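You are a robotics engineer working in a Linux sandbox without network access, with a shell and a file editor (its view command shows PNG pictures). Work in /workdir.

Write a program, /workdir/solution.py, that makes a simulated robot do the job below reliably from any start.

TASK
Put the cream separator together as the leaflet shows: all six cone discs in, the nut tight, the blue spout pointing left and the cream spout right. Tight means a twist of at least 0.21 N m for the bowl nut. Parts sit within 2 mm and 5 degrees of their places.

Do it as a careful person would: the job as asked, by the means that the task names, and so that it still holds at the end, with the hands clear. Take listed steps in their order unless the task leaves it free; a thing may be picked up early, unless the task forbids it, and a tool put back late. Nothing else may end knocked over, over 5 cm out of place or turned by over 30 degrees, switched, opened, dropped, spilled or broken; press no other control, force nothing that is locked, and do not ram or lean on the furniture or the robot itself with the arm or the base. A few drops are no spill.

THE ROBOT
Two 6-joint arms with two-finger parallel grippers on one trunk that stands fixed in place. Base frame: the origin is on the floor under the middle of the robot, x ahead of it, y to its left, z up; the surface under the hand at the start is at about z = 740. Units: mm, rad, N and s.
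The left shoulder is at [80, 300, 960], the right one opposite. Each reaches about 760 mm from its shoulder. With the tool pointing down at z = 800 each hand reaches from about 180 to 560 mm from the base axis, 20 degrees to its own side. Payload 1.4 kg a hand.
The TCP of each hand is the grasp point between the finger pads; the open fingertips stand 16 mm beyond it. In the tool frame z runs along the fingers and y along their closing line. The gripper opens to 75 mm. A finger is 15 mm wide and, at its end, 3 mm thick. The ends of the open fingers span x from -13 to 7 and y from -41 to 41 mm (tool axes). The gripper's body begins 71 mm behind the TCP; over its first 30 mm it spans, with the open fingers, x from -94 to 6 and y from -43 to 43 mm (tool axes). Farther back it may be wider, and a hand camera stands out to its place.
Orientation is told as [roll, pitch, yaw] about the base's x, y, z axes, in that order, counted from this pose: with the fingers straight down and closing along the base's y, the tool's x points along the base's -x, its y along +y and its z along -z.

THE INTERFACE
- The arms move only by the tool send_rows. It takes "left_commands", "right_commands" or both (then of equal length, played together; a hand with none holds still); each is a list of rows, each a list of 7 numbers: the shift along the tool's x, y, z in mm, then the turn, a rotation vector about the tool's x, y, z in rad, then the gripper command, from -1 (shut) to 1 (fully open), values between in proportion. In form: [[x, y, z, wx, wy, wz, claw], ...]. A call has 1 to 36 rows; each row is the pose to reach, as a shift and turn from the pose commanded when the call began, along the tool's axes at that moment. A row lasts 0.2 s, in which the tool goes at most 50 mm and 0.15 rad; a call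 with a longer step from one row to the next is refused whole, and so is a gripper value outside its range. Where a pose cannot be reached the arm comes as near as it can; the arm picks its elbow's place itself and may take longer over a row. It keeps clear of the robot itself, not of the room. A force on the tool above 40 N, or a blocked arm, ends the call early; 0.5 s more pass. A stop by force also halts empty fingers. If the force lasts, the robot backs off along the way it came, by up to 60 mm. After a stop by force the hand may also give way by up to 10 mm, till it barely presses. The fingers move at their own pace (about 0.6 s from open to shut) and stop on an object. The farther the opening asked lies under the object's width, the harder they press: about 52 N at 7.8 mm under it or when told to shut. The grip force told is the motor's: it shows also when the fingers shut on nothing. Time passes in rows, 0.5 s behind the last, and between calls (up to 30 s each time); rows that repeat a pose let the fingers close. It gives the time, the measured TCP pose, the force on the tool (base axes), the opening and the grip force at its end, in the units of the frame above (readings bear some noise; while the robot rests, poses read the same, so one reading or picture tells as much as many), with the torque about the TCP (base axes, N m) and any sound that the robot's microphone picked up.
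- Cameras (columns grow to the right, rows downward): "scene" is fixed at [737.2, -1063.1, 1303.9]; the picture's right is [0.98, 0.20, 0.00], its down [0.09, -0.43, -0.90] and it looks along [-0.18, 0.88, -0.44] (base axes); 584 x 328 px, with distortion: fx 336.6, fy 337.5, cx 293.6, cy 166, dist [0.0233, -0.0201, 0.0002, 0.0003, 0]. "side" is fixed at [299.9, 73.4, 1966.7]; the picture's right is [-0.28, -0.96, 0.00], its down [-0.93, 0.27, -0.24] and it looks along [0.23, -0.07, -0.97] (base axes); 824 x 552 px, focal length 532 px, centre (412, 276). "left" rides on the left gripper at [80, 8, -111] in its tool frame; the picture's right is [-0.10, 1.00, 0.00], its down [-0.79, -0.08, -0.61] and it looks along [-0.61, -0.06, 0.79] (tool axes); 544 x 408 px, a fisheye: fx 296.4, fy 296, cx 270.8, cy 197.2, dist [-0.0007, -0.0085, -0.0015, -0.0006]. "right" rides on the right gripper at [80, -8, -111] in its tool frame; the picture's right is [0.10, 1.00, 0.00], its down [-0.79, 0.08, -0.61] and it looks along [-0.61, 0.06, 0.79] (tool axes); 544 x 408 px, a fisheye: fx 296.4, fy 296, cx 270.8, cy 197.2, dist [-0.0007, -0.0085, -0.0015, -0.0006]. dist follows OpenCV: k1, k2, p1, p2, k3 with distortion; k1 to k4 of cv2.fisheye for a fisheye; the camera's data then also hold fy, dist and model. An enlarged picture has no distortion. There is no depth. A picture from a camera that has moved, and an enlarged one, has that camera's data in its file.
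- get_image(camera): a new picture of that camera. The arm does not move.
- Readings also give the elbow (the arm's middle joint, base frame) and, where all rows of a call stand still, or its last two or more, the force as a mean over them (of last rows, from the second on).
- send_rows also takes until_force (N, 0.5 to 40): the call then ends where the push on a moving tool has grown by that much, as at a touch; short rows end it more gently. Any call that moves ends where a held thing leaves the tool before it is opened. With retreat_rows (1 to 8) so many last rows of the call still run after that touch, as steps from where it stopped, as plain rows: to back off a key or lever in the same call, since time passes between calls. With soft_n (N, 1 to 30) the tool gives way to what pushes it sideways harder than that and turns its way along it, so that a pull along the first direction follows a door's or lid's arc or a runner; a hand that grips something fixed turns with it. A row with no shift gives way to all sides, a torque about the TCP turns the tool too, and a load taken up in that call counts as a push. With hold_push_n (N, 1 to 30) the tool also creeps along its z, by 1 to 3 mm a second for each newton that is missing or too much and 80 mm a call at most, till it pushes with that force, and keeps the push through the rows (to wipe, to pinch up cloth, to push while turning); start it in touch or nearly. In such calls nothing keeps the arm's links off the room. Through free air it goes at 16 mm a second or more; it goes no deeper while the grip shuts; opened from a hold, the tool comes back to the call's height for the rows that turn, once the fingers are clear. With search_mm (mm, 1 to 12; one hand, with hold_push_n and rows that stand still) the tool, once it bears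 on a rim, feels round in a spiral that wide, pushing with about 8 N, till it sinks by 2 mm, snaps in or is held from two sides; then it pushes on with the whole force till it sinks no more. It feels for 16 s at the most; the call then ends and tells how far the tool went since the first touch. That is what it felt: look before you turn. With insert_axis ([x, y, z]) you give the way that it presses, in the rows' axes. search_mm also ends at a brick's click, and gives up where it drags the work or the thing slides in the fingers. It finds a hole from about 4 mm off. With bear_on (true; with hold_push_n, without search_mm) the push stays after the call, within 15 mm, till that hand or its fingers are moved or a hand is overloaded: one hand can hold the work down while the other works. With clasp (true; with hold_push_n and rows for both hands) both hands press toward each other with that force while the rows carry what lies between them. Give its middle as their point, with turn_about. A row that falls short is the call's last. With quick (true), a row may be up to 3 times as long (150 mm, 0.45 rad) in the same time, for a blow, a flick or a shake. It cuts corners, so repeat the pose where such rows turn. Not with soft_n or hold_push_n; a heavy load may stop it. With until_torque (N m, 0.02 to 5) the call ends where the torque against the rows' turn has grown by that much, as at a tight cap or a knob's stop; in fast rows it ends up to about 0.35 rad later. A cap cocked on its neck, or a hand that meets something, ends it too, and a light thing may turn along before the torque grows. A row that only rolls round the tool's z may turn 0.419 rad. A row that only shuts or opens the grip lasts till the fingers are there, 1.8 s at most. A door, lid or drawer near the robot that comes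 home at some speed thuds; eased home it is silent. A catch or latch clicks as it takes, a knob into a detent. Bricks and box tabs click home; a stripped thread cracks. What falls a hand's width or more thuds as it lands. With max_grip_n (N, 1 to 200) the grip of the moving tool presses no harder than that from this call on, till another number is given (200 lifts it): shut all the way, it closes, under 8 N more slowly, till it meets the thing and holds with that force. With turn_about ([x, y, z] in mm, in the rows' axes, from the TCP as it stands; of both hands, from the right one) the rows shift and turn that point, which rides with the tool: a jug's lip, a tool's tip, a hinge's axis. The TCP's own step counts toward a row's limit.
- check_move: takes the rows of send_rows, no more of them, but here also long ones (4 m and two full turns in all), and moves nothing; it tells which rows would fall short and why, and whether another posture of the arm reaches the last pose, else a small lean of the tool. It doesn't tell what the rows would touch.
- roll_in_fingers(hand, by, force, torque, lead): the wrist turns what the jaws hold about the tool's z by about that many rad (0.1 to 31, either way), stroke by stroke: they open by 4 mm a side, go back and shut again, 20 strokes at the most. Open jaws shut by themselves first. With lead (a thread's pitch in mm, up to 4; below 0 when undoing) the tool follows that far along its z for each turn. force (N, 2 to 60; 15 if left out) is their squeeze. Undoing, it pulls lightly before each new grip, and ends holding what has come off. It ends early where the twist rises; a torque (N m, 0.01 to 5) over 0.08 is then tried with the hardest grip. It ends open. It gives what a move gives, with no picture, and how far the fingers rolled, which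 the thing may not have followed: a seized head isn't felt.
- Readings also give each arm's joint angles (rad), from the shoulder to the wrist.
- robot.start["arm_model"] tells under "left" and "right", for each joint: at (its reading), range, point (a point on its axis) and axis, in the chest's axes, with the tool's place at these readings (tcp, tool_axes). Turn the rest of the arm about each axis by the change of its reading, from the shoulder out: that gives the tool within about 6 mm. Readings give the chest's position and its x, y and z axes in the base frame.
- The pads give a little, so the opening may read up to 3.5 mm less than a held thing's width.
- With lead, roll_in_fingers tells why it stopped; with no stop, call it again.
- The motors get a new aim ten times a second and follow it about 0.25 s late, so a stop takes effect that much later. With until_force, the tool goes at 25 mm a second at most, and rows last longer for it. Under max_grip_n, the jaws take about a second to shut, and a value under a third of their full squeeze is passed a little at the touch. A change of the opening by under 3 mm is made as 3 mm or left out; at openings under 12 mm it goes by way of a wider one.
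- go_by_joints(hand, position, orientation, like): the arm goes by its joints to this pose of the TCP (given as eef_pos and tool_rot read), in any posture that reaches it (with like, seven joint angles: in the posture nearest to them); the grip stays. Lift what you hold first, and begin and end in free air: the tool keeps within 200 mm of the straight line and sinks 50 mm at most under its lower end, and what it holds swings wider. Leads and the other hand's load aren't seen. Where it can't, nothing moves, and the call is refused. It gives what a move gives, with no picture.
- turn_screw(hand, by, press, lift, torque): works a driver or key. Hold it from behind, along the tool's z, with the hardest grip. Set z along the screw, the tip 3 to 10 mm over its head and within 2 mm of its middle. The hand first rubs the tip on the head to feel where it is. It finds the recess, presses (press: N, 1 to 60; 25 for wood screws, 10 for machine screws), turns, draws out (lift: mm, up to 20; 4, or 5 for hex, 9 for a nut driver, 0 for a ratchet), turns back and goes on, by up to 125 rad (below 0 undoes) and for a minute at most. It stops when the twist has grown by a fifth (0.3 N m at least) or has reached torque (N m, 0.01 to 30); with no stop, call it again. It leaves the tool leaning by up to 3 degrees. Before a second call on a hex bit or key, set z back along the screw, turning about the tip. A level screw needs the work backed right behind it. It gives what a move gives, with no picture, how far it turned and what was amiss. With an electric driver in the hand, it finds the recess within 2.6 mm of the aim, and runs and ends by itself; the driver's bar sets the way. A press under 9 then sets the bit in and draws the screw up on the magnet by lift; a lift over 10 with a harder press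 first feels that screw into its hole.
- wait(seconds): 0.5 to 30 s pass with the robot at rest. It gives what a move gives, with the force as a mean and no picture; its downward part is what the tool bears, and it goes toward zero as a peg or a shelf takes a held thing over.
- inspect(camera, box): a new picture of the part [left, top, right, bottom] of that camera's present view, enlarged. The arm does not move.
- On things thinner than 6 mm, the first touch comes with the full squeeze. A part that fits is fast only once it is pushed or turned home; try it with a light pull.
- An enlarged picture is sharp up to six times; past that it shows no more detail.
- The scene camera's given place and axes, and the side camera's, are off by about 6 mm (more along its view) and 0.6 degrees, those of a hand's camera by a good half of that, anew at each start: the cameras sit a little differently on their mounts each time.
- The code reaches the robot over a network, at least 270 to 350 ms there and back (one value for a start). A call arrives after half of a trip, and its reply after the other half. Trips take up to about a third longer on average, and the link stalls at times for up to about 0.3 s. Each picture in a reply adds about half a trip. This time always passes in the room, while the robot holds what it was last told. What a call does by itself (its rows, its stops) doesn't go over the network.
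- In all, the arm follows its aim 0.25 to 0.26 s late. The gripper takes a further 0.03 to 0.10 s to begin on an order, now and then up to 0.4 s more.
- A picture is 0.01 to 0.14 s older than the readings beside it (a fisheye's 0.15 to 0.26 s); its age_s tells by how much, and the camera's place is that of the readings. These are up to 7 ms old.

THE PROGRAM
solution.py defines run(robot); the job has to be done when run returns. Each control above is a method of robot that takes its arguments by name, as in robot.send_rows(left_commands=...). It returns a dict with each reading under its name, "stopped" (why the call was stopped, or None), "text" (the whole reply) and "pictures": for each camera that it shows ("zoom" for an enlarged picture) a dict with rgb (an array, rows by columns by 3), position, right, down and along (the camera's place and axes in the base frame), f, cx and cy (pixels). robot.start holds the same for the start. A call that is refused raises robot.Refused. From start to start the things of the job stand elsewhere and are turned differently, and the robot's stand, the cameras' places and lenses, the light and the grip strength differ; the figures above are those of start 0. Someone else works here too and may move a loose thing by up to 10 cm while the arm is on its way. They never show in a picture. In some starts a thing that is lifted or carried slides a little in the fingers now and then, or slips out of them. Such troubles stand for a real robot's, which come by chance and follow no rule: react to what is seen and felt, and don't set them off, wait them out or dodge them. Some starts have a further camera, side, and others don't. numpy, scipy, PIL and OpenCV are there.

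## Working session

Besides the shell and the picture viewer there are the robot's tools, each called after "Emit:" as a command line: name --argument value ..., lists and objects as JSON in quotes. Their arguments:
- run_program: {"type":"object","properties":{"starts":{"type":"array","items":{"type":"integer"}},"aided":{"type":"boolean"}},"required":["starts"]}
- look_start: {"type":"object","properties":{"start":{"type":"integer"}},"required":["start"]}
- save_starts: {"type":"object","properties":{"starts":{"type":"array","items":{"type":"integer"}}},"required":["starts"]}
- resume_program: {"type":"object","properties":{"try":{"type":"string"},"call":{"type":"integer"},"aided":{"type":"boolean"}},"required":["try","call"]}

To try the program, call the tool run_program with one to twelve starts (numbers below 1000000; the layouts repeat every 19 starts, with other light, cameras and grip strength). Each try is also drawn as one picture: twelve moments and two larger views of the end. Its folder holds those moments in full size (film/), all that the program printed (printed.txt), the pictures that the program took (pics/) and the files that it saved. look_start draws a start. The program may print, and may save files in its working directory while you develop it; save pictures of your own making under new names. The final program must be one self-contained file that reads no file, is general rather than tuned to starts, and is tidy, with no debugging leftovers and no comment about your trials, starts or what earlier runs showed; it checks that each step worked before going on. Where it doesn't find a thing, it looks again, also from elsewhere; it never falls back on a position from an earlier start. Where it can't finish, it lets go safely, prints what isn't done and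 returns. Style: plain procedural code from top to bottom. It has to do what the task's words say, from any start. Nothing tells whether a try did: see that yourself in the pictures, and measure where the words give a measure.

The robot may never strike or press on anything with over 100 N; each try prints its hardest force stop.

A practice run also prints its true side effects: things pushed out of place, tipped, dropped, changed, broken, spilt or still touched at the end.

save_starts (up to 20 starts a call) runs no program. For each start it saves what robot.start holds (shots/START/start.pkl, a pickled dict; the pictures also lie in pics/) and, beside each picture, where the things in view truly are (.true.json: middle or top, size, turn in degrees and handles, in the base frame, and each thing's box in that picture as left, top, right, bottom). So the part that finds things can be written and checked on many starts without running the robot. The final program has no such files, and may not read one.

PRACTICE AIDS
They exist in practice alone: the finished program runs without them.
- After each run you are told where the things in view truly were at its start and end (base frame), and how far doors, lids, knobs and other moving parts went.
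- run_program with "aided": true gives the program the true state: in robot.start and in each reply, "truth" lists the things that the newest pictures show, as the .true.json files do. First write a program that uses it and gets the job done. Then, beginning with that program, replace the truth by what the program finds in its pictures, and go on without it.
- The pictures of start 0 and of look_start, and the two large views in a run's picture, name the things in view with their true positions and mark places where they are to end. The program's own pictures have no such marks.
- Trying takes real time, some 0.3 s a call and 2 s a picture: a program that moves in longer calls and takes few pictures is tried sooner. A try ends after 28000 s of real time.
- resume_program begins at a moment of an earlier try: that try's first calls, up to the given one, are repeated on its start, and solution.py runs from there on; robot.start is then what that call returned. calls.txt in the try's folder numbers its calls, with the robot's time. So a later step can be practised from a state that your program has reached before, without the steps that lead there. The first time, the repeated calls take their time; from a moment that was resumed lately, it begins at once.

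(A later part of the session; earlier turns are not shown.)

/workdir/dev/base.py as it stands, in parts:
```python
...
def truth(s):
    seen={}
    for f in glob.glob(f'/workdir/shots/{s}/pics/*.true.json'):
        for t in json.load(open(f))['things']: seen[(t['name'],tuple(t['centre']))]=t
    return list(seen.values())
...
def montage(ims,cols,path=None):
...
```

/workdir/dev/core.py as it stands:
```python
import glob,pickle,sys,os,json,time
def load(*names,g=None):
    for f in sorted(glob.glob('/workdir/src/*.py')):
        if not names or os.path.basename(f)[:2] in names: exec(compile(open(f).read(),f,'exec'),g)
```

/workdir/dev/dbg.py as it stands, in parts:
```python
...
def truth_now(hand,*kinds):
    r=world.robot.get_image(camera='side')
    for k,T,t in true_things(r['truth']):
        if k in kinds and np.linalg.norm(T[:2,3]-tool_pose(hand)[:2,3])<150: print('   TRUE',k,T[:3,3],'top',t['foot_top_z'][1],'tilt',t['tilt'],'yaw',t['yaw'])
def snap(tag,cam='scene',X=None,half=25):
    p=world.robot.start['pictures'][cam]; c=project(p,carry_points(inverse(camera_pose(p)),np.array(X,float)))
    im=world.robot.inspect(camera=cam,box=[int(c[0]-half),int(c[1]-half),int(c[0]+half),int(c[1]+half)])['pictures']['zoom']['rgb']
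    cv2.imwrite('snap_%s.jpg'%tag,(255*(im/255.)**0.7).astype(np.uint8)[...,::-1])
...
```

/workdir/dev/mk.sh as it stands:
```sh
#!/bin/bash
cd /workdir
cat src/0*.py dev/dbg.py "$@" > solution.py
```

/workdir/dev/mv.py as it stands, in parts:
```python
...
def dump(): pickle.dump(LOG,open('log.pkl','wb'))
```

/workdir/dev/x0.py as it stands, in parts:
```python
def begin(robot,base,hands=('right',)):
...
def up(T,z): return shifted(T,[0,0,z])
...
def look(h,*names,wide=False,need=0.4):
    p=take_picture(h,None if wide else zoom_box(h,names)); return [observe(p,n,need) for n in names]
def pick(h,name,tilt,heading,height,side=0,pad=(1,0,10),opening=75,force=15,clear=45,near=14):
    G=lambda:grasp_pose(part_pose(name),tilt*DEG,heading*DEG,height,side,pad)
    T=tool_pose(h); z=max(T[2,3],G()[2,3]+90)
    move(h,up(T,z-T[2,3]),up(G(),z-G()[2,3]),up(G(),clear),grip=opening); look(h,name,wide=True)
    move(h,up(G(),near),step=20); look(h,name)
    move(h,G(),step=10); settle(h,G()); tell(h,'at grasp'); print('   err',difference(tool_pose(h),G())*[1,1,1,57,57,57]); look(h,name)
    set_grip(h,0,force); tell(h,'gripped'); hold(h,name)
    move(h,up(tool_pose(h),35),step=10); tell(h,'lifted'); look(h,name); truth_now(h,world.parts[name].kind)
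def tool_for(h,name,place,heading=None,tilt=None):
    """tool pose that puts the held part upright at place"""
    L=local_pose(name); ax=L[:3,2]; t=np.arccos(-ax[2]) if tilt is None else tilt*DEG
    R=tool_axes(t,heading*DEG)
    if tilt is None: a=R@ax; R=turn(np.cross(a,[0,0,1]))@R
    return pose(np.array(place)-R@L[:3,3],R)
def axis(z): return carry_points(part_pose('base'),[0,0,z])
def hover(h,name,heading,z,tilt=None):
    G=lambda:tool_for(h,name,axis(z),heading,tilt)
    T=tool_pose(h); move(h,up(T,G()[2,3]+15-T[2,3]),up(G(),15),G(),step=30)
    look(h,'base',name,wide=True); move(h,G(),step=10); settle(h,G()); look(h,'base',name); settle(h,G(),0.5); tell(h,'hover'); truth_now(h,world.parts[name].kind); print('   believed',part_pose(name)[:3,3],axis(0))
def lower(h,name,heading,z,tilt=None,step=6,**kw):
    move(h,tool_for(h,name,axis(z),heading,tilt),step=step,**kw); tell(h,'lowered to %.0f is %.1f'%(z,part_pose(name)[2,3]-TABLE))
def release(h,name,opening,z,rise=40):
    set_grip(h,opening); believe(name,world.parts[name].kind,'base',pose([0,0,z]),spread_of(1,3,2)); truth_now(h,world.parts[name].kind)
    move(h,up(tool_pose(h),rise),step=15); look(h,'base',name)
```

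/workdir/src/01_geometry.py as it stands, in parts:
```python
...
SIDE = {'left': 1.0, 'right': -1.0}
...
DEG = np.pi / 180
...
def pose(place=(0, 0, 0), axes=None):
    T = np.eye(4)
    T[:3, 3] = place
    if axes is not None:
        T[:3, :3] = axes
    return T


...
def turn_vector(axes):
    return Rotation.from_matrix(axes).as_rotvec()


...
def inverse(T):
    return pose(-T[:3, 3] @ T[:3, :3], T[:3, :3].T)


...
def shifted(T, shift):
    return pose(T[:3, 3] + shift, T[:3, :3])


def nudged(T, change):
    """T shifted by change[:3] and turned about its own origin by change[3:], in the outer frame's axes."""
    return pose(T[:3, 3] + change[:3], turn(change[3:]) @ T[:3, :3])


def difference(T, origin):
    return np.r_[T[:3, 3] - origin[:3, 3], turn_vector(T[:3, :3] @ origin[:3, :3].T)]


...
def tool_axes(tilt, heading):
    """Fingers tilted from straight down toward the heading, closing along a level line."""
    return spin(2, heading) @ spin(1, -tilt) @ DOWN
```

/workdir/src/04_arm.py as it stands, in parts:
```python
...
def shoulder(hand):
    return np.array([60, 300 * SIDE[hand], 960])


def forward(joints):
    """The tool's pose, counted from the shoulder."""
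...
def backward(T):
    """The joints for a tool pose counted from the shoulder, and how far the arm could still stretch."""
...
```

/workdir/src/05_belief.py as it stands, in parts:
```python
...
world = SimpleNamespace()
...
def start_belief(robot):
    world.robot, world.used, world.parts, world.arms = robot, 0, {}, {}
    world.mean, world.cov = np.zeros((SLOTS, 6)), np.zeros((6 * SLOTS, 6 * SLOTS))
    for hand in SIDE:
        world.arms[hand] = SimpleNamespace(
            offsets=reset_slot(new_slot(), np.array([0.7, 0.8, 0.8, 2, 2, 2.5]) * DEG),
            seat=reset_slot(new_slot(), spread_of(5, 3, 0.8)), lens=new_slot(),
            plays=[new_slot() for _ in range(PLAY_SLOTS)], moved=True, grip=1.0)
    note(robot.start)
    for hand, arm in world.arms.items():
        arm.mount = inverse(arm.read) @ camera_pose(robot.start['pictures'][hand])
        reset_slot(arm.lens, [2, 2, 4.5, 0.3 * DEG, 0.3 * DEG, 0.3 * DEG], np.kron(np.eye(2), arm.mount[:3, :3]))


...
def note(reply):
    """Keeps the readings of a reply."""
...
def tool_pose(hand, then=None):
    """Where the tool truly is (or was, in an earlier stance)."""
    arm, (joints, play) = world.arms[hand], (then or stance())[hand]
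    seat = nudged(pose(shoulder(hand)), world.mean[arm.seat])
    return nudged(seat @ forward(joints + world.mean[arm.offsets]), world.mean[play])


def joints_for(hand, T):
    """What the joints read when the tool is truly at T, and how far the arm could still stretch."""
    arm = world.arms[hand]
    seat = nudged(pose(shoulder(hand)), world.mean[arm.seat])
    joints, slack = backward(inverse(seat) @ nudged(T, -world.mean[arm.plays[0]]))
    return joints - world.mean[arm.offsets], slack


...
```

```bash
cd /workdir; cat > dev/show.py <<'E'
import sys,cv2,numpy as np,glob
sys.path.insert(0,'/workdir/dev')
from base import montage
d=sorted(glob.glob('/workdir/runs/'+sys.argv[1]+'*'))[0]; size=int(sys.argv[2]); ims=[]
for a in sys.argv[3:]:
    f=f'{d}/see_{int(a):03d}.jpg' if a.isdigit() else f'{d}/snap_{a}.jpg' if '.' not in a else f'{d}/{a}'
    im=cv2.imread(f)[...,::-1]; k=size/max(im.shape[:2]); ims.append(cv2.resize(im,None,fx=k,fy=k,interpolation=cv2.INTER_AREA))
montage(ims,min(len(ims),1400//size),'/workdir/tmp/a.png')
E
grep -v "TRUE disc \[4\|TRUE disc \[394" runs/012_start0/printed.txt | head -42; python dev/show.py 012 450 26 28 29 42 45 47
```

```text
   see#1 r w fingers fit 0.92 OK at [ 396.9 -299.   883.8] axis [0.  0.7] inno [ 0.1 -0.3  1.3] dist 139
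   see#2 r w fingers fit 0.88 OK at [ 343.7 -281.3 1064.2] axis [8.3 3.8] inno [ 0.  -0.  -0.2] dist 139
['base', 'can', 'cream spout', 'milk spout', 'chamber', 'hood', 'float', 'disc 1', 'disc 3', 'disc 5']
   see#13 r w fingers fit 0.89 OK at [ 339.1 -279.5 1083.9] axis [31.9  8.5] inno [ 0.   0.1 -0.1] dist 139
['base', 'can', 'cream spout', 'milk spout', 'chamber', 'hood', 'float', 'disc 1', 'disc 3', 'disc 5']
right [ 0.4 -0.4  0.4  0.1  2.4  1.8] [ 0.5 -1.3 -0.9]
   see#24 r w disc 3 fit 0.67 OK at [391.3  59.9 759.9] axis [0.  0.4] inno [ 1.5  1.4 -1.9] dist 163
   see#25 r z disc 3 fit 0.82 OK at [391.3  60.  759.9] axis [-0.2 -0.3] inno [ 0.3  0.9 -1.5] dist 151
at grasp r tcp [387.6  56.  767.5] open 74.9 F [ 1.2  1.2 -1.1] M [ 0. -2.  1.]
   err [ 0.1  0.1 -1.3 -0.1  0.1  0.1]
   see#26 r z disc 3 fit 0.81 OK at [391.3  60.1 759.9] axis [-0.2 -0.3] inno [-0.4  0.4 -0.7] dist 147
gripped r tcp [385.2  54.9 766.2] open 59.0 F [ 0.1  1.  -0.6] M [-3.  2. -2.]
lifted r tcp [383.7  53.2 797.4] open 59.0 F [-0.2  0.5 -1.1] M [ 0. -6.  1.]
   see#27 r z disc 3 fit 0.91 OK at [388.2  59.4 792.8] axis [ 4.8 -3.7] inno [ 1.2  1.  -0. ] dist 148
   TRUE disc [393. 148. 760.] top 778.0 tilt 0 yaw -91.0
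   TRUE disc [389.  59. 788.] top 815.0 tilt 6 yaw -91.0
   see#28 r w base fit 0.70 OK at [ 594.2 -100.3  741. ] axis [ 0. -0.] inno [-4.   2.  -1.5] dist 277
   see#29 r w disc 3 fit 0.69 OK at [594.9 -92.  941.3] axis [-0.2 -0.9] inno [-0.1 -0.2  0.9] dist 149
   see#30 r z base fit 0.87 OK at [ 594.2 -100.4  741.1] axis [-0.3 -0.1] inno [-2.8  2.8  0.1] dist 274
   see#31 r z disc 3 fit 0.86 OK at [594.3 -99.8 934.3] axis [0.4 0. ] inno [0.  0.1 0.2] dist 149
hover r tcp [ 586.7 -102.8  943.9] open 59.0 F [-4.1 -2.3 -0.6] M [-1. -4.  0.]
   TRUE disc [596. -99. 939.] top 957.0 tilt 0 yaw -118.0
   believed [ 594.9 -100.   938.4] [ 594.5 -100.2  740.4]
lowered to 165 is 171.8 r tcp [ 586.6 -102.6  917.3] open 59.0 F [-0.4 -0.7  2.2] M [0. 0. 4.]
lowered to 140 is 136.9 r tcp [ 586.  -103.2  882.5] open 59.0 F [ 0.8 -0.6  0.9] M [-2.  3.  2.]
lowered to 122 is 124.4 r tcp [ 587.2 -102.8  870. ] open 59.0 F [0.3 0.5 2.4] M [1. 4. 6.]
   see#32 r z base fit 0.82 OK at [ 594.4 -100.3  740.7] axis [-0.3 -0. ] inno [-1.8  1.   0. ] dist 217
   see#33 r z disc 3 fit 0.84 OK at [594.3 -99.7 866. ] axis [-0.2 -0.9] inno [-0.   0.5 -1.3] dist 148
   TRUE disc [ 595. -100.  854.] top 872.0 tilt 0 yaw -118.0
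   see#34 r z base fit 0.79 OK at [ 594.3 -100.4  740.9] axis [-0.3 -0.1] inno [-0.9  1.8 -0.1] dist 242
   see#35 r z disc 3 fit 0.84 OK at [ 593.7 -100.5  855. ] axis [-0.6 -0.1] inno [-0.2  1.3 -1.2] dist 164
   see#36 r w disc 2 fit 0.74 OK at [392.7 147.8 759.7] axis [-0.1  0. ] inno [ 2.  -0.9  1.4] dist 172
   see#37 r z disc 2 fit 0.83 OK at [392.4 147.9 759.8] axis [-0.1 -0.2] inno [1.9 0.2 0.4] dist 151
at grasp r tcp [388.6 143.6 768.1] open 74.9 F [-1.2 -2.1  0.4] M [ 8. -3.  0.]
   err [-0.4  0.2 -0.7  0.1 -0.  -0.1]
   see#38 r z disc 2 fit 0.80 OK at [392.3 148.  759.8] axis [-0.1 -0.2] inno [0.5 0.  0.4] dist 147
gripped r tcp [388.7 143.8 769.3] open 58.2 F [-0.7 -0.7  1.3] M [-2.  5. -1.]
lifted r tcp [387.  141.4 795.6] open 58.2 F [-4.3 -4.3 -0.4] M [ 6. -3. -3.]
   see#39 r z disc 2 fit 0.88 OK at [389.1 147.3 786.5] axis [ 2.3 -1.1] inno [ 0.7 -0.1  0.4] dist 147
   TRUE disc [391. 146. 785.] top 806.0 tilt 3 yaw -93.0
   see#40 r w base fit 0.73 OK at [ 594.5 -100.6  740.7] axis [0.1 0.1] inno [-1.4 -0.2 -0.4] dist 283
   see#41 r w disc 2 fit 0.64 OK at [594.2 -96.5 943.4] axis [-0.3 -0.8] inno [-0.1 -0.3  0.8] dist 148
```

View /workdir/tmp/a.png

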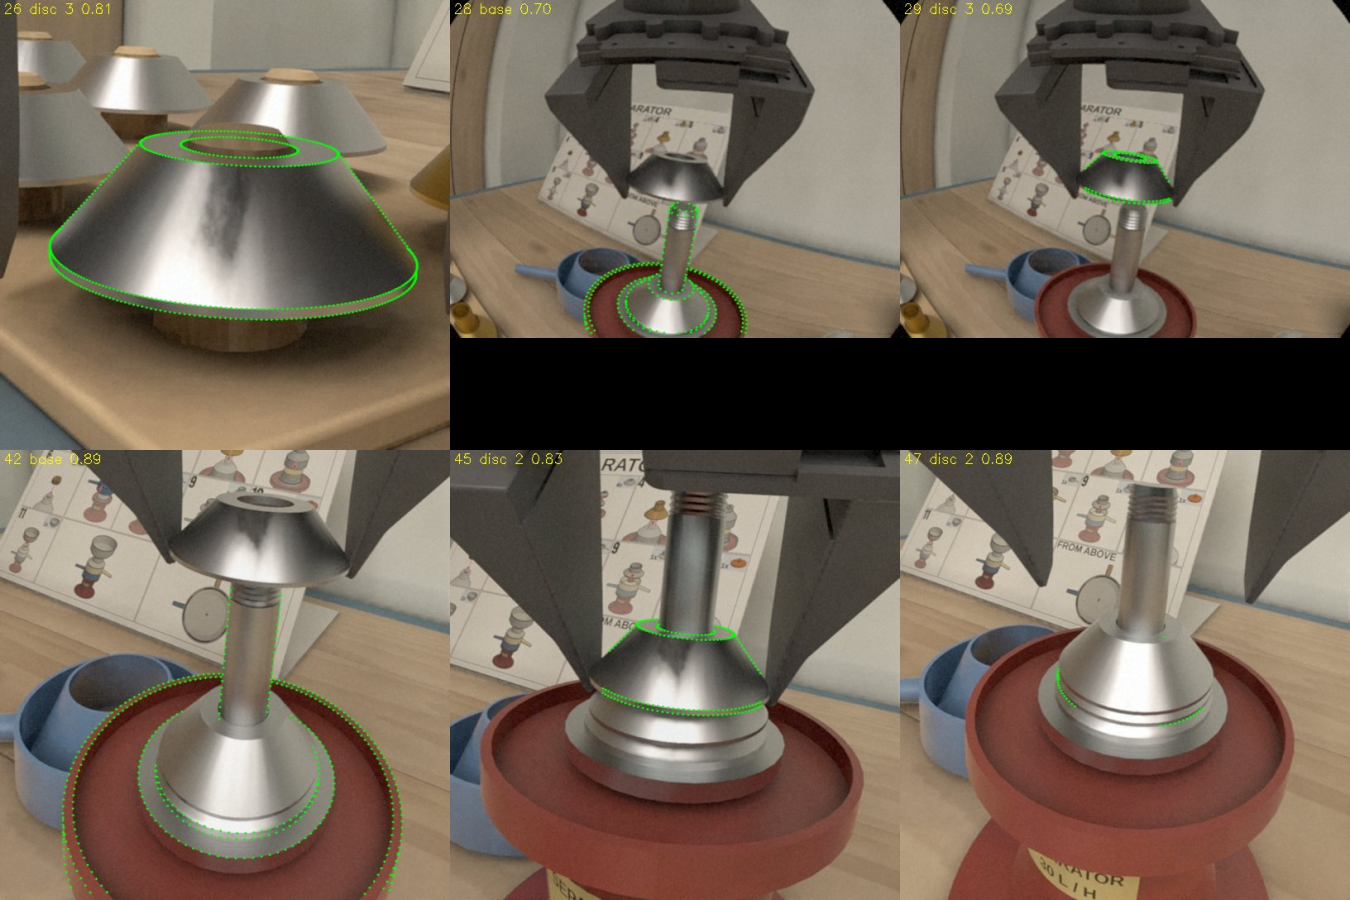

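```bash
cd /workdir; cat > dev/x2.py <<'E'
def run(robot):
    start_belief(robot); rng=np.random.default_rng(1); log=[]
    for h in ('right','left'):
        a=world.arms[h]; cmd=a.read.copy()
        def go(target,n,hold=1,tag=''):
            nonlocal cmd
            d=difference(target,cmd); rows=[]
            for k in list(range(1,n+1))+[n]*hold:
                S=inverse(cmd)@nudged(cmd,d*k/n); rows.append([*map(float,S[:3,3]),*map(float,turn_vector(S[:3,:3])),1.0])
            r=note(robot.send_rows(**{h+'_commands':rows})); cmd=target
            log.append(dict(h=h,cmd=cmd,read=a.read,F=a.force,M=a.torque,n=n,hold=hold,tag=tag,q=r[h+'_joint angles'],clock=r['clock']))
        log.append(dict(h=h,cmd=cmd,read=a.read,F=a.force,M=a.torque,n=0,hold=0,tag='start',clock=0))
        for X,tilt,hd in (([590,130,990],45,-18),([420,250,900],35,-5),([640,330,900],80,30)):
            s=SIDE[h]; T0=pose([X[0],X[1]*s,X[2]],tool_axes(tilt*DEG,hd*DEG*s)); go(T0,14,tag='big')
            for d in ([0,0,10],[0,0,10],[0,0,2],[0,0,2],[0,0,-2],[0,0,-2],[0,0,-2],[0,0,-2],[0,0,-2],[0,0,-2],[0,0,-20],[0,3,0],[0,3,0],[0,-2,0],[0,-2,0],[0,-2,0],[3,0,0],[3,0,0],[-3,0,0],[-3,0,0],[-3,0,0]):
                go(shifted(cmd,d),2,tag='seq')
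            r=note(robot.wait(seconds=3)); log.append(dict(h=h,cmd=cmd,read=a.read,F=a.force,M=a.torque,n=0,hold=0,tag='wait',clock=r['clock']))
            for i in range(14):
                go(nudged(T0,rng.normal(size=6)*[10,10,12,.02,.02,.02]),int(rng.integers(2,6)),int(rng.integers(0,4)),tag='rand')
        go(pose([380,350*s,1000],tool_axes(20*DEG,0)),14)
    pickle.dump(log,open('log.pkl','wb'))
E
dev/mk.sh dev/x2.py
```

```text
(no output)
```

Emit:
run_program --starts '[0,3]' --aided true

```text
start 0: the program ran to its end; ended at 398 s after 224 calls; force stops 0; side effects: none; picture: runs/013_start0/film.png
truly, at the start (base frame, mm): sealing ring middle [395.0, 323.0, 762.0], turned -91.0 degrees; cone disc middle [394.0, 235.0, 769.0], turned -91.0 degrees; cone disc middle [393.0, 147.0, 769.0], turned -91.0 degrees; cone disc middle [392.0, 59.0, 769.0], turned -91.0 degrees; cone disc middle [485.0, 322.0, 769.0], turned -91.0 degrees; cone disc middle [484.0, 234.0, 769.0], turned -91.0 degrees; cone disc middle [483.0, 146.0, 769.0], turned -91.0 degrees; necked disc middle [482.0, 58.0, 778.0], turned -91.0 degrees; bowl hood middle [479.0, -68.0, 773.0], turned -83.0 degrees; milk spout middle [646.0, 53.0, 770.0], turned 117.0 degrees; cream spout middle [436.0, -312.0, 761.0], turned -96.0 degrees; float chamber middle [648.0, -283.0, 768.0], turned 103.0 degrees; float middle [526.0, -559.0, 752.0], turned -35.0 degrees; milk can middle [707.0, -496.0, 783.0], turned -154.0 degrees; bowl nut middle [395.0, -79.0, 746.0], turned -22.0 degrees; peg board middle [439.0, 191.0, 760.0], turned -91.0 degrees
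truly, at the end (base frame, mm): sealing ring middle [395.0, 323.0, 762.0], turned -91.0 degrees; cone disc middle [394.0, 235.0, 769.0], turned -91.0 degrees; cone disc middle [393.0, 147.0, 769.0], turned -91.0 degrees; cone disc middle [392.0, 59.0, 769.0], turned -91.0 degrees; cone disc middle [485.0, 322.0, 769.0], turned -91.0 degrees; cone disc middle [484.0, 234.0, 769.0], turned -91.0 degrees; cone disc middle [483.0, 146.0, 769.0], turned -91.0 degrees; necked disc middle [482.0, 58.0, 778.0], turned -91.0 degrees; bowl hood middle [479.0, -68.0, 773.0], turned -83.0 degrees; milk spout middle [646.0, 53.0, 770.0], turned 117.0 degrees; cream spout middle [436.0, -312.0, 761.0], turned -96.0 degrees; float chamber middle [648.0, -283.0, 768.0], turned 103.0 degrees; float middle [526.0, -559.0, 752.0], turned -35.0 degrees; milk can middle [707.0, -496.0, 783.0], turned -154.0 degrees; bowl nut middle [395.0, -79.0, 746.0], turned -22.0 degrees; peg board middle [439.0, 191.0, 760.0], turned -91.0 degrees

start 3: the program ran to its end; ended at 398 s after 224 calls; force stops 0; side effects: none; picture: runs/013_start3/film.png
truly, at the start (base frame, mm): sealing ring middle [409.0, 363.0, 762.0], turned -86.0 degrees; cone disc middle [416.0, 275.0, 769.0], turned -86.0 degrees; cone disc middle [422.0, 187.0, 769.0], turned -86.0 degrees; cone disc middle [428.0, 100.0, 769.0], turned -86.0 degrees; cone disc middle [499.0, 369.0, 769.0], turned -86.0 degrees; cone disc middle [505.0, 281.0, 769.0], turned -86.0 degrees; cone disc middle [511.0, 194.0, 769.0], turned -86.0 degrees; necked disc middle [518.0, 106.0, 778.0], turned -86.0 degrees; bowl hood middle [747.0, 32.0, 773.0], turned -108.0 degrees; milk spout middle [642.0,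 317.0, 770.0], turned 87.0 degrees; cream spout middle [495.0, -137.0, 761.0], turned -97.0 degrees; float chamber middle [711.0, -96.0, 768.0], turned -179.0 degrees; float middle [461.0, -381.0, 752.0], turned -82.0 degrees; milk can middle [661.0, -392.0, 783.0], turned 113.0 degrees; bowl nut middle [437.0, 22.0, 746.0], turned -150.0 degrees; peg board middle [463.0, 234.0, 760.0], turned -86.0 degrees
truly, at the end (base frame, mm): sealing ring middle [409.0, 363.0, 762.0], turned -86.0 degrees; cone disc middle [416.0, 275.0, 769.0], turned -86.0 degrees; cone disc middle [422.0, 187.0, 769.0], turned -86.0 degrees; cone disc middle [428.0, 100.0, 769.0], turned -86.0 degrees; cone disc middle [499.0, 369.0, 769.0], turned -86.0 degrees; cone disc middle [505.0, 281.0, 769.0], turned -86.0 degrees; cone disc middle [511.0, 194.0, 769.0], turned -86.0 degrees; necked disc middle [518.0, 106.0, 778.0], turned -86.0 degrees; bowl hood middle [747.0, 32.0, 773.0], turned -108.0 degrees; milk spout middle [642.0, 317.0, 770.0], turned 87.0 degrees; cream spout middle [495.0, -137.0, 761.0], turned -97.0 degrees; float chamber middle [711.0, -96.0, 768.0], turned -179.0 degrees; float middle [461.0, -381.0, 752.0], turned -82.0 degrees; milk can middle [661.0, -392.0, 783.0], turned 113.0 degrees; bowl nut middle [437.0, 22.0, 746.0], turned -150.0 degrees; peg board middle [463.0, 234.0, 760.0], turned -86.0 degrees
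truly, parts that move: separator crank turns from 0 (shut) to 360 (open) degrees: -0 at the start, -0 to -0 on the way, -0 at the end
```

```bash
cd /workdir/dev; cat > lag.py <<'E'
from core import *; load(g=globals())
np.set_printoptions(suppress=True,precision=2,linewidth=190)
def J6(q):
    T=forward(q); return np.array([difference(forward(q+1e-6*e),T)/1e-6 for e in np.eye(6)]).T
def prep(s):
    L=pickle.load(open(f'/workdir/runs/013_start{s}/log.pkl','rb'))
    for d in L:
        h=d['h']; d['qc']=backward(shifted(d['cmd'],-shoulder(h)))[0]; d['qr']=backward(shifted(d['read'],-shoulder(h)))[0]
        d['tau']=J6(d['qr']).T@np.r_[d['F']/1000,d['M']]
    return L
if __name__=='__main__':
  L=prep(0)
  for a,d in list(zip(L,L[1:]))[:37]:
    print(d['tag'][:4],d['n'],d['hold'],'dq',(d['qc']-a['qc'])/DEG,'lag',(d['qc']-d['qr'])/DEG,'tau',d['tau'],'err',difference(d['read'],d['cmd'])[:3].round(1))
E
python lag.py
```

```text
big 14 1 dq [ 17.94   6.72 -25.69 -26.04   0.62   0.02] lag [ 0.11  0.32 -0.22 -0.01  0.07 -0.33] tau [-0.22 -0.48 -0.82 -0.55  0.06  0.03] err [-0.7 -0.9  1.5]
seq 2 1 dq [ 0.    0.17 -2.55  2.38  0.    0.  ] lag [ 0.08  0.3  -0.37  0.44 -0.07 -0.36] tau [-0.09  0.75  1.16  0.8   0.02  0.03] err [ 0.4 -0.6  1.4]
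seq 2 1 dq [ 0.    0.3  -2.76  2.46  0.    0.  ] lag [ 0.08  0.69 -0.91  0.83 -0.03 -0.31] tau [ 0.26  0.52  1.07  0.83 -0.12  0.06] err [-0.2 -0.7  2.3]
seq 2 1 dq [ 0.    0.08 -0.58  0.5   0.    0.  ] lag [ 0.1   0.69 -0.87  0.67 -0.05 -0.34] tau [-0.05  0.46  1.05  0.85  0.02  0.04] err [-0.5 -1.1  2.2]
seq 2 1 dq [ 0.    0.08 -0.59  0.51  0.    0.  ] lag [ 0.07  0.41 -0.54  0.51  0.01 -0.28] tau [-0.25  1.04  1.43  0.95  0.07  0.02] err [ 0.  -0.5  1.4]
seq 2 1 dq [ 0.   -0.08  0.59 -0.51  0.    0.  ] lag [ 0.04  0.3   0.    0.08 -0.03 -0.26] tau [-0.1  -0.29  0.09  0.29  0.    0.01] err [ 0.1 -0.3  3. ]
seq 2 1 dq [ 0.   -0.08  0.58 -0.5   0.    0.  ] lag [ 0.1   0.29 -0.04  0.07  0.03 -0.26] tau [-0.13 -0.47 -0.54 -0.33  0.02  0.02] err [ 0.1 -0.7  2.6]
seq 2 1 dq [ 0.   -0.07  0.57 -0.5   0.    0.  ] lag [ 0.12  0.31 -0.21 -0.02  0.   -0.28] tau [ 0.39 -0.79 -0.94 -0.57 -0.1   0.08] err [-0.6 -1.2  1.5]
seq 2 1 dq [ 0.   -0.07  0.56 -0.5   0.    0.  ] lag [ 0.1   0.13  0.21 -0.13 -0.02 -0.3 ] tau [-0.28 -0.75 -0.59 -0.22  0.11 -0.05] err [ 0.3 -0.7  2.3]
seq 2 1 dq [ 0.   -0.06  0.55 -0.49  0.    0.  ] lag [-0.01  0.1   0.01 -0.02 -0.12 -0.29] tau [0.02 0.58 0.87 0.6  0.01 0.01] err [-0.1 -0.1  1. ]
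seq 2 1 dq [ 0.   -0.05  0.54 -0.49  0.    0.  ] lag [ 0.02  0.11 -0.19  0.12 -0.05 -0.27] tau [-0.56  0.82  1.64  1.26  0.15 -0.09] err [-0.2 -0.2  0. ]
seq 2 1 dq [ 0.   -0.28  5.   -4.71  0.    0.  ] lag [ 0.02 -0.17  0.15 -0.17 -0.05 -0.28] tau [-0.01 -0.9  -1.23 -0.76  0.02  0.04] err [ 0.  -0.1 -1. ]
seq 2 1 dq [ 0.35  0.24 -0.38  0.14  0.25  0.25] lag [ 0.11  0.07 -0.23 -0.03  0.12 -0.05] tau [-0.31  0.18  0.32  0.25  0.06 -0.06] err [-0.7 -0.9 -1. ]
seq 2 1 dq [ 0.35  0.25 -0.39  0.15  0.24  0.24] lag [ 0.19  0.33 -0.42  0.18  0.36  0.13] tau [-0.2  -0.65 -0.93 -0.56  0.01 -0.02] err [-0.6 -1.2  0.7]
seq 2 1 dq [-0.23 -0.17  0.26 -0.1  -0.16 -0.16] lag [-0.01  0.12 -0.1   0.01  0.14 -0.09] tau [ 0.21  0.74  0.81  0.46 -0.08 -0.02] err [-0.5  0.4  0.5]
seq 2 1 dq [-0.23 -0.16  0.26 -0.1  -0.16 -0.16] lag [-0.1  -0.09  0.2  -0.02 -0.03 -0.2 ] tau [ 0.15 -0.39 -0.96 -0.75 -0.05 -0.02] err [0.3 1.2 0.5]
seq 2 1 dq [-0.23 -0.16  0.25 -0.09 -0.16 -0.16] lag [-0.15 -0.13 -0.26  0.19 -0.08 -0.31] tau [-0.36 -0.55 -0.93 -0.63  0.12 -0.02] err [-0.6  1.3 -2.5]
seq 2 1 dq [-0.11  0.75 -1.19  0.44 -0.08 -0.08] lag [-0.06  0.46 -0.58  0.45 -0.02 -0.25] tau [0.06 1.9  3.4  2.41 0.01 0.06] err [-0.8  0.5  1.4]
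seq 2 1 dq [-0.11  0.77 -1.22  0.46 -0.08 -0.08] lag [-0.21  0.55 -0.47  0.41 -0.19 -0.36] tau [ 0.36  1.27  1.79  1.16 -0.1   0.07] err [-0.9  1.6  3. ]
seq 2 1 dq [ 0.11 -0.77  1.22 -0.46  0.08  0.08] lag [-0.12 -0.21  0.22  0.09 -0.18 -0.3 ] tau [ 0.58 -0.37 -0.65 -0.45 -0.16  0.07] err [ 0.8  1.2 -0.3]
seq 2 1 dq [ 0.11 -0.75  1.19 -0.44  0.08  0.08] lag [-0.07 -0.32  0.08 -0.07 -0.14 -0.26] tau [ 0.19 -0.03 -0.72 -0.68 -0.04  0.04] err [ 0.   0.5 -2.6]
seq 2 1 dq [ 0.11 -0.74  1.17 -0.43  0.08  0.08] lag [-0.   -0.48  0.17 -0.   -0.01 -0.13] tau [-0.23 -0.24 -0.77 -0.62  0.06  0.02] err [ 0.7  0.3 -3.3]
wait 0 0 dq [0. 0. 0. 0. 0. 0.] lag [-0.   -0.48  0.15  0.02 -0.01 -0.13] tau [ 0.15 -0.07 -0.74 -0.66 -0.02  0.03] err [ 0.7  0.3 -3.4]
rand 3 3 dq [ 0.95  4.04 -9.95  7.37  1.09 -0.45] lag [ 0.01  0.65 -0.86  0.56 -0.09 -0.3 ] tau [-0.37  0.35  1.14  1.01  0.07 -0.03] err [-1.  -0.5  1.6]
rand 3 3 dq [-0.78 -0.73  1.74 -1.88 -0.53  1.33] lag [-0.28 -0.2   0.34 -0.44 -0.41  0.18] tau [ 0.02 -0.42 -0.35 -0.13 -0.    0.03] err [-0.8  1.3 -0.6]
rand 2 3 dq [ 0.84 -3.91  7.65 -5.06  0.8  -0.39] lag [ 0.25 -0.52  0.46 -0.48  0.17 -0.17] tau [-0.02 -0.49 -1.3  -1.02 -0.02 -0.02] err [ 0.7 -1.7 -2.9]
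rand 5 1 dq [ 1.66  1.03 -4.    2.66  3.25 -1.08] lag [ 0.19  0.46 -0.41  0.35  0.54 -0.09] tau [-1.06  0.37  0.99  0.81  0.3  -0.05] err [-0.2 -0.3  2.3]
rand 5 3 dq [-2.62  1.85 -6.67  5.86 -5.27 -1.98] lag [-0.09  0.48 -0.5   0.44 -0.27  0.02] tau [-0.14  0.93  1.42  1.02  0.05 -0.01] err [-0.3 -0.1  2.2]
rand 2 2 dq [ -0.81  -0.21  10.61 -10.33   0.97   3.18] lag [-0.17  0.08  0.44 -0.48  0.26  0.46] tau [-0.18 -0.28 -0.73 -0.55  0.03 -0.09] err [-0.7  1.9  2.6]
rand 4 3 dq [-0.36 -2.2  -0.72  2.87 -0.76 -0.91] lag [-0.19 -0.68  0.    0.09 -0.39 -0.34] tau [ 0.08  0.77  0.47  0.09 -0.03  0.04] err [ 0.3  1.1 -6.1]
rand 2 3 dq [ 0.67  2.64 -1.77 -1.67 -1.01 -0.28] lag [ 0.12  0.4  -0.35 -0.01 -0.3  -0.11] tau [-0.48  1.13  1.5   0.98  0.16 -0.01] err [-0.7 -2.3  1.3]
rand 3 2 dq [ 0.03  0.67 -0.45  0.74  1.19 -0.17] lag [ 0.08  0.14  0.09 -0.09  0.34 -0.12] tau [-0.23  0.3   0.92  0.76  0.04 -0.05] err [-0.1  0.3  1.8]
rand 5 0 dq [ 1.15 -4.3   4.35  0.54  1.75  2.98] lag [ 0.05 -0.57  0.4  -0.18  0.03  0.21] tau [-0.4  -1.16 -2.98 -2.31  0.08 -0.04] err [ 1.1 -0.2 -3. ]
rand 3 3 dq [-2.08  4.81 -6.28  0.75 -3.79 -3.28] lag [-0.1   0.24 -0.16  0.14 -0.19 -0.  ] tau [ 0.72  0.76  1.21  0.84 -0.22  0.1 ] err [-0.2  0.4  1.5]
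rand 5 3 dq [ 1.74 -6.67  9.53 -2.95  3.28  3.28] lag [ 0.06 -0.6   0.4  -0.15 -0.01  0.29] tau [ 0.04  0.05 -0.76 -0.69 -0.03 -0.05] err [ 1.3 -0.4 -3.2]
rand 4 0 dq [ -0.19   7.06 -10.87   4.35  -1.3   -2.37] lag [ 0.02  0.33 -0.24  0.21 -0.2  -0.39] tau [0.01 1.79 3.42 2.58 0.01 0.05] err [-0.  -0.5  2. ]
rand 5 1 dq [-0.6  -5.27  9.21 -7.25 -0.08  0.23] lag [-0.24 -0.88  1.05 -0.89 -0.24  0.01] tau [-0.1  -0.45 -1.08 -0.79 -0.    0.03] err [ 0.4  1.8 -3.3]
```

```bash
cd /workdir/dev; cat > lag2.py <<'E'
from lag import *
for s in (0,3):
    L=prep(s)
    for h in SIDE:
        P=[(a,d) for a,d in zip(L,L[1:]) if d['h']==h and d['tag'] in('rand','seq','big')]
        out=[];R=[]
        for j in range(6):
            best=None
            for lo in np.arange(-1,0.3,0.03):
              for hi in np.arange(lo,1.2,0.03):
                pr=np.array([np.clip((d['qc'][j]-a['qr'][j])/DEG,lo,hi) for a,d in P]); y=np.array([(d['qc'][j]-d['qr'][j])/DEG for a,d in P])
                e=np.abs(pr-y).mean()
                if best is None or e<best[0]: best=(e,lo,hi,y-pr)
            out.append(best[:3]); R.append(best[3])
        R=np.array(R).T*DEG; E=np.array([J6(d['qr'])@r for (a,d),r in zip(P,R)]); E0=np.array([difference(d['read'],d['cmd']) for a,d in P])
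        tg=np.array([d['tag'] for a,d in P]); 
        print(s,h,np.array(out).T,'\n resid',E[tg=='rand',:3].std(0),E[tg=='seq',:3].std(0),'raw',E0[tg=='rand',:3].std(0))
        print([ (hold,E[[d['hold']==hold and d['tag']=='rand' for a,d in P],2].std().round(2)) for hold in range(4)])
E
python lag2.py
```

```text
0 left [[ 0.05  0.09  0.12  0.13  0.09  0.07]
 [-0.13 -0.28 -0.46 -0.37 -0.25 -0.22]
 [ 0.14  0.44  0.2   0.23  0.23  0.23]] 
 resid [0.68 0.48 0.96] [0.33 0.39 0.6 ] raw [0.99 1.02 2.55]
[(0, np.float64(0.55)), (1, np.float64(0.83)), (2, np.float64(0.78)), (3, np.float64(1.12))]
0 right [[ 0.05  0.09  0.16  0.19  0.09  0.08]
 [-0.16 -0.49 -0.28 -0.49 -0.25 -0.25]
 [ 0.11  0.35  0.38  0.35  0.23  0.23]] 
 resid [0.8  0.55 0.97] [0.49 0.44 0.82] raw [1.14 0.99 2.43]
[(0, np.float64(0.89)), (1, np.float64(1.2)), (2, np.float64(0.92)), (3, np.float64(0.77))]
3 left [[ 0.07  0.1   0.18  0.25  0.1   0.09]
 [-0.13 -0.37 -0.4  -0.49 -0.31 -0.13]
 [ 0.14  0.5   0.29  0.38  0.29  0.29]] 
 resid [0.81 0.57 1.28] [0.5  0.51 0.81] raw [1.04 1.17 2.68]
[(0, np.float64(0.88)), (1, np.float64(1.39)), (2, np.float64(1.12)), (3, np.float64(1.38))]
3 right [[ 0.07  0.12  0.18  0.19  0.09  0.08]
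 [-0.22 -0.46 -0.16 -0.34 -0.22 -0.19]
 [ 0.14  0.29  0.38  0.17  0.26  0.14]] 
 resid [0.56 0.69 1.01] [0.54 0.52 0.95] raw [1.25 1.24 2.44]
[(0, np.float64(1.27)), (1, np.float64(0.78)), (2, np.float64(1.24)), (3, np.float64(0.76))]
```

```bash
cd /workdir; cat > src/07_moving.py <<'E'
# ---------------------------------------------------------------- moving

DEAD_BAND = np.array([0.14, 0.38, 0.33, 0.35, 0.25, 0.21]) * DEG


def send(hand, aims, opening=None, **options):
    """Sends the poses to aim at in one call, and keeps track of the last one."""
    arm = world.arms[hand]
    if opening is not None:
        arm.grip = float(np.clip(opening / 37.5 - 1, -1, 1))
    steps = [inverse(arm.aim) @ T for T in aims]
    rows = [[*map(float, T[:3, 3]), *map(float, turn_vector(T[:3, :3])), arm.grip] for T in steps]
    reply = note(world.robot.send_rows(**{hand + '_commands': rows}, **options))
    arm.aim, arm.moved = arm.read if reply['stopped'] else aims[-1], True
    return reply


def between(start, end, step, swing=0.11):
    change = difference(end, start)
    count = int(np.ceil(max(np.linalg.norm(change[:3]) / step, np.linalg.norm(change[3:]) / swing, 1e-6)))
    return [nudged(start, change * k / count) for k in range(1, count + 1)]


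def move(hand, *stops, step=36, opening=None, free=True, **options):
    """Takes the tool through true poses along straight lines, leading each joint by its friction and sag."""
    arm, path, aims = world.arms[hand], [tool_pose(hand)], []
    for stop in stops:
        path += between(path[-1], stop, step)
    reached = arm.joints
    for T in path[1:]:
        joints = joints_for(hand, T)[0]
        led = joints + DEAD_BAND * np.clip((joints - reached) / (0.08 * DEG), -1, 1)
        reached = np.clip(reached, led - DEAD_BAND, led + DEAD_BAND)
        aims.append(shifted(forward(led + arm.sag), shoulder(hand)))
    aims = between(arm.aim, aims[0], 48, 0.145) + aims[1:]
    for first in range(0, len(aims), 35):
        piece = aims[first:first + 35]
        if send(hand, piece + piece[-1:], opening, **options)['stopped']:
            return False
    if free:
        arm.sag = np.clip(arm.sag + 0.5 * (joints - arm.joints), -2 * DEG, 2 * DEG)
    return True


def settle(hand, T, within=0.8, tries=3):
    for _ in range(tries):
        error = difference(T, tool_pose(hand))
        if np.linalg.norm(error[:3]) < within and np.linalg.norm(error[3:]) < 0.7 * DEG:
            break
        move(hand, T, step=10)


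def set_grip(hand, opening, force=200):
    arm = world.arms[hand]
    send(hand, [arm.aim] * (6 if force < 200 else 3), opening, max_grip_n=force)
    return arm.opening


E
python - <<'E'
s=open('src/05_belief.py').read()
s=s.replace("moved=True, grip=1.0)","moved=True, grip=1.0, sag=np.zeros(6))")
s=s.replace("        arm.mount = inverse(arm.read)","        arm.aim, arm.mount = arm.read, inverse(arm.read)")
open('src/05_belief.py','w').write(s)
s=open('dev/x0.py').read()
s=s.replace("grip=opening","opening=opening").replace("step=step,**kw)","step=step,free=False,**kw)").replace("<150","<150")
open('dev/x0.py','w').write(s)
s=open('dev/dbg.py').read()
s=s.replace("tool_pose(hand)[:2,3])<150","tool_pose(hand)[:2,3])<(50 if k=='disc' else 150)")
open('dev/dbg.py','w').write(s)
E
python - <<'E'
import sys; sys.path.insert(0,'/workdir/dev')
from base import *
for t in truth(5): print(t['name'],t['centre'],t['yaw'])
E
```

```text
sealing ring [432.0, 464.0, 762.0] -91.0
cone disc [430.0, 376.0, 769.0] -91.0
cone disc [429.0, 288.0, 769.0] -91.0
cone disc [427.0, 200.0, 769.0] -91.0
cone disc [522.0, 462.0, 769.0] -91.0
cone disc [520.0, 374.0, 769.0] -91.0
cone disc [519.0, 286.0, 769.0] -91.0
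necked disc [517.0, 198.0, 778.0] -91.0
bowl hood [481.0, 13.0, 773.0] -174.0
milk spout [680.0, 236.0, 770.0] 121.0
cream spout [541.0, -225.0, 761.0] -65.0
float chamber [773.0, -49.0, 768.0] 61.0
float [488.0, -451.0, 752.0] -83.0
milk can [709.0, -452.0, 783.0] 178.0
bowl nut [413.0, -66.0, 746.0] -48.0
peg board [474.0, 331.0, 760.0] -91.0
```

Emit:
look_start --start 5

```text
clock: 0.0
left_eef_pos: [397.2, 300.3, 883.0]
left_tool_rot: [-0.005, -0.002, -0.002]
left_ft_force: [0.4, -0.2, -0.1]
left_ft_torque: [-0.01, 0.02, 0.0]
left_grip_width: 74.9
left_gripper_force: 0.0
left_joint angles: [-0.003, 0.468, 0.0, 1.635, 1.038, 1.566, -0.003]
left_elbow: [199.1, 300.1, 1196.1]
right_eef_pos: [397.6, -298.1, 883.4]
right_tool_rot: [0.005, -0.002, 0.007]
right_ft_force: [-0.1, 0.2, 0.6]
right_ft_torque: [0.02, 0.01, 0.02]
right_grip_width: 74.9
right_gripper_force: 0.0
right_joint angles: [0.003, 0.469, 0.0, 1.628, 1.04, 1.566, -0.003]
right_elbow: [198.9, -300.0, 1195.0]
chest position: [-0.1, -0.1, 960.0]
chest axes: [[1.0, 0.0, 0.0], [0.0, 1.0, 0.0], [0.0, 0.0, 1.0]]
pictures: runs/014_start5/pics/000_scene.png, runs/014_start5/pics/000_right.png, runs/014_start5/pics/000_left.png, runs/014_start5/pics/000_side.png
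```

View /workdir/runs/014_start5/pics/000_side.png

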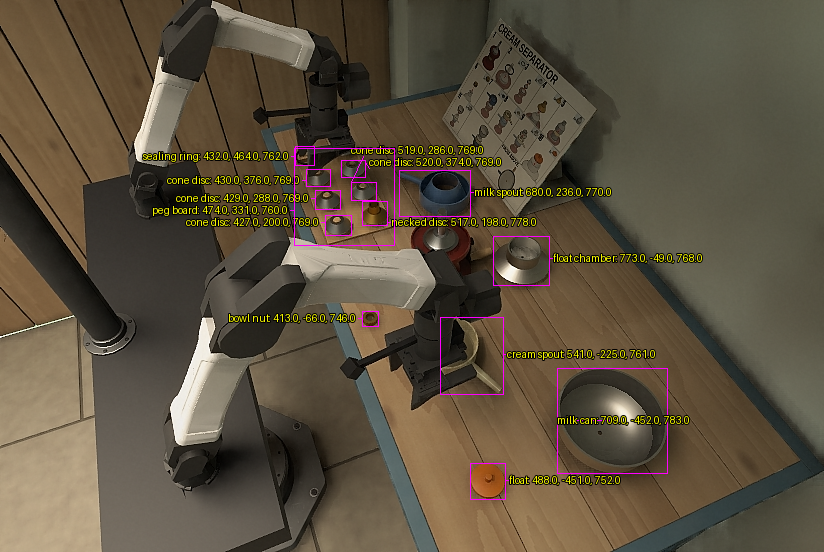

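```bash
cd /workdir/dev; python - <<'E'
from base import *
L9=pickle.load(open('/workdir/runs/009_start0/log.pkl','rb')); L8=pickle.load(open('/workdir/runs/008_start0/log.pkl','rb'))
g=lambda p:cv2.resize((255*(p['rgb']/255.)**0.7).astype(np.uint8)[::-1,::-1],(440,440))
montage([g(L9[29]),g(L9[31]),g(L8[28])],3,'/workdir/tmp/a.png')
E
```

```text
(no output)
```

View /workdir/tmp/a.png

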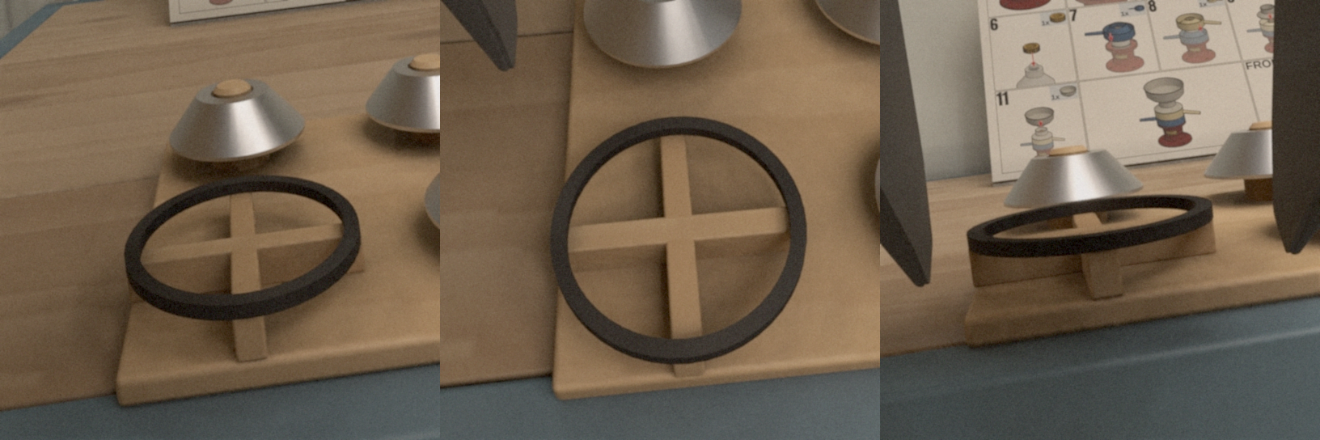

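```bash
cd /workdir; cat > dev/x3.py <<'E'
def run(robot):
    begin(robot,(592,2),('left',)); h='left'; B=[592,2,880]
    pick(h,'ring',43,28,2,force=4,near=16); snap('ringheld','side',tool_pose(h)[:3,3],35)
    hover(h,'ring',-29,200)
    for z in (140,115): lower(h,'ring',-29,z)
    settle(h,tool_for(h,'ring',axis(115),-29)); look(h,'base','ring'); release(h,'ring',75,108); move(h,up(tool_pose(h),70))
    for name,hd,z in (('disc 3',-15,114),('necked disc',-12,118)):
        if name=='disc 3': pick(h,name,43,hd,0.7)
        else: pick(h,name,43,hd,30,pad=(0,0,6),opening=45,near=25)
        hover(h,name,-29,195)
        for zz in (165,z+8): lower(h,name,-29,zz)
        release(h,name,75 if name=='disc 3' else 45,z); move(h,up(tool_pose(h),70))
    pick(h,'hood',43,-34,61,pad=(0,0,8),opening=55,near=25,force=30)
    hover(h,'hood',-29,195)
    for zz in (160,135,120,113): lower(h,'hood',-29,zz)
    release(h,'hood',55,112); snap('hood','side',B,30)
    move(h,up(tool_pose(h),30),pose([400,300,1050],tool_axes(20*DEG,0)))
E
dev/mk.sh dev/x0.py dev/x3.py
```

```text
(no output)
```

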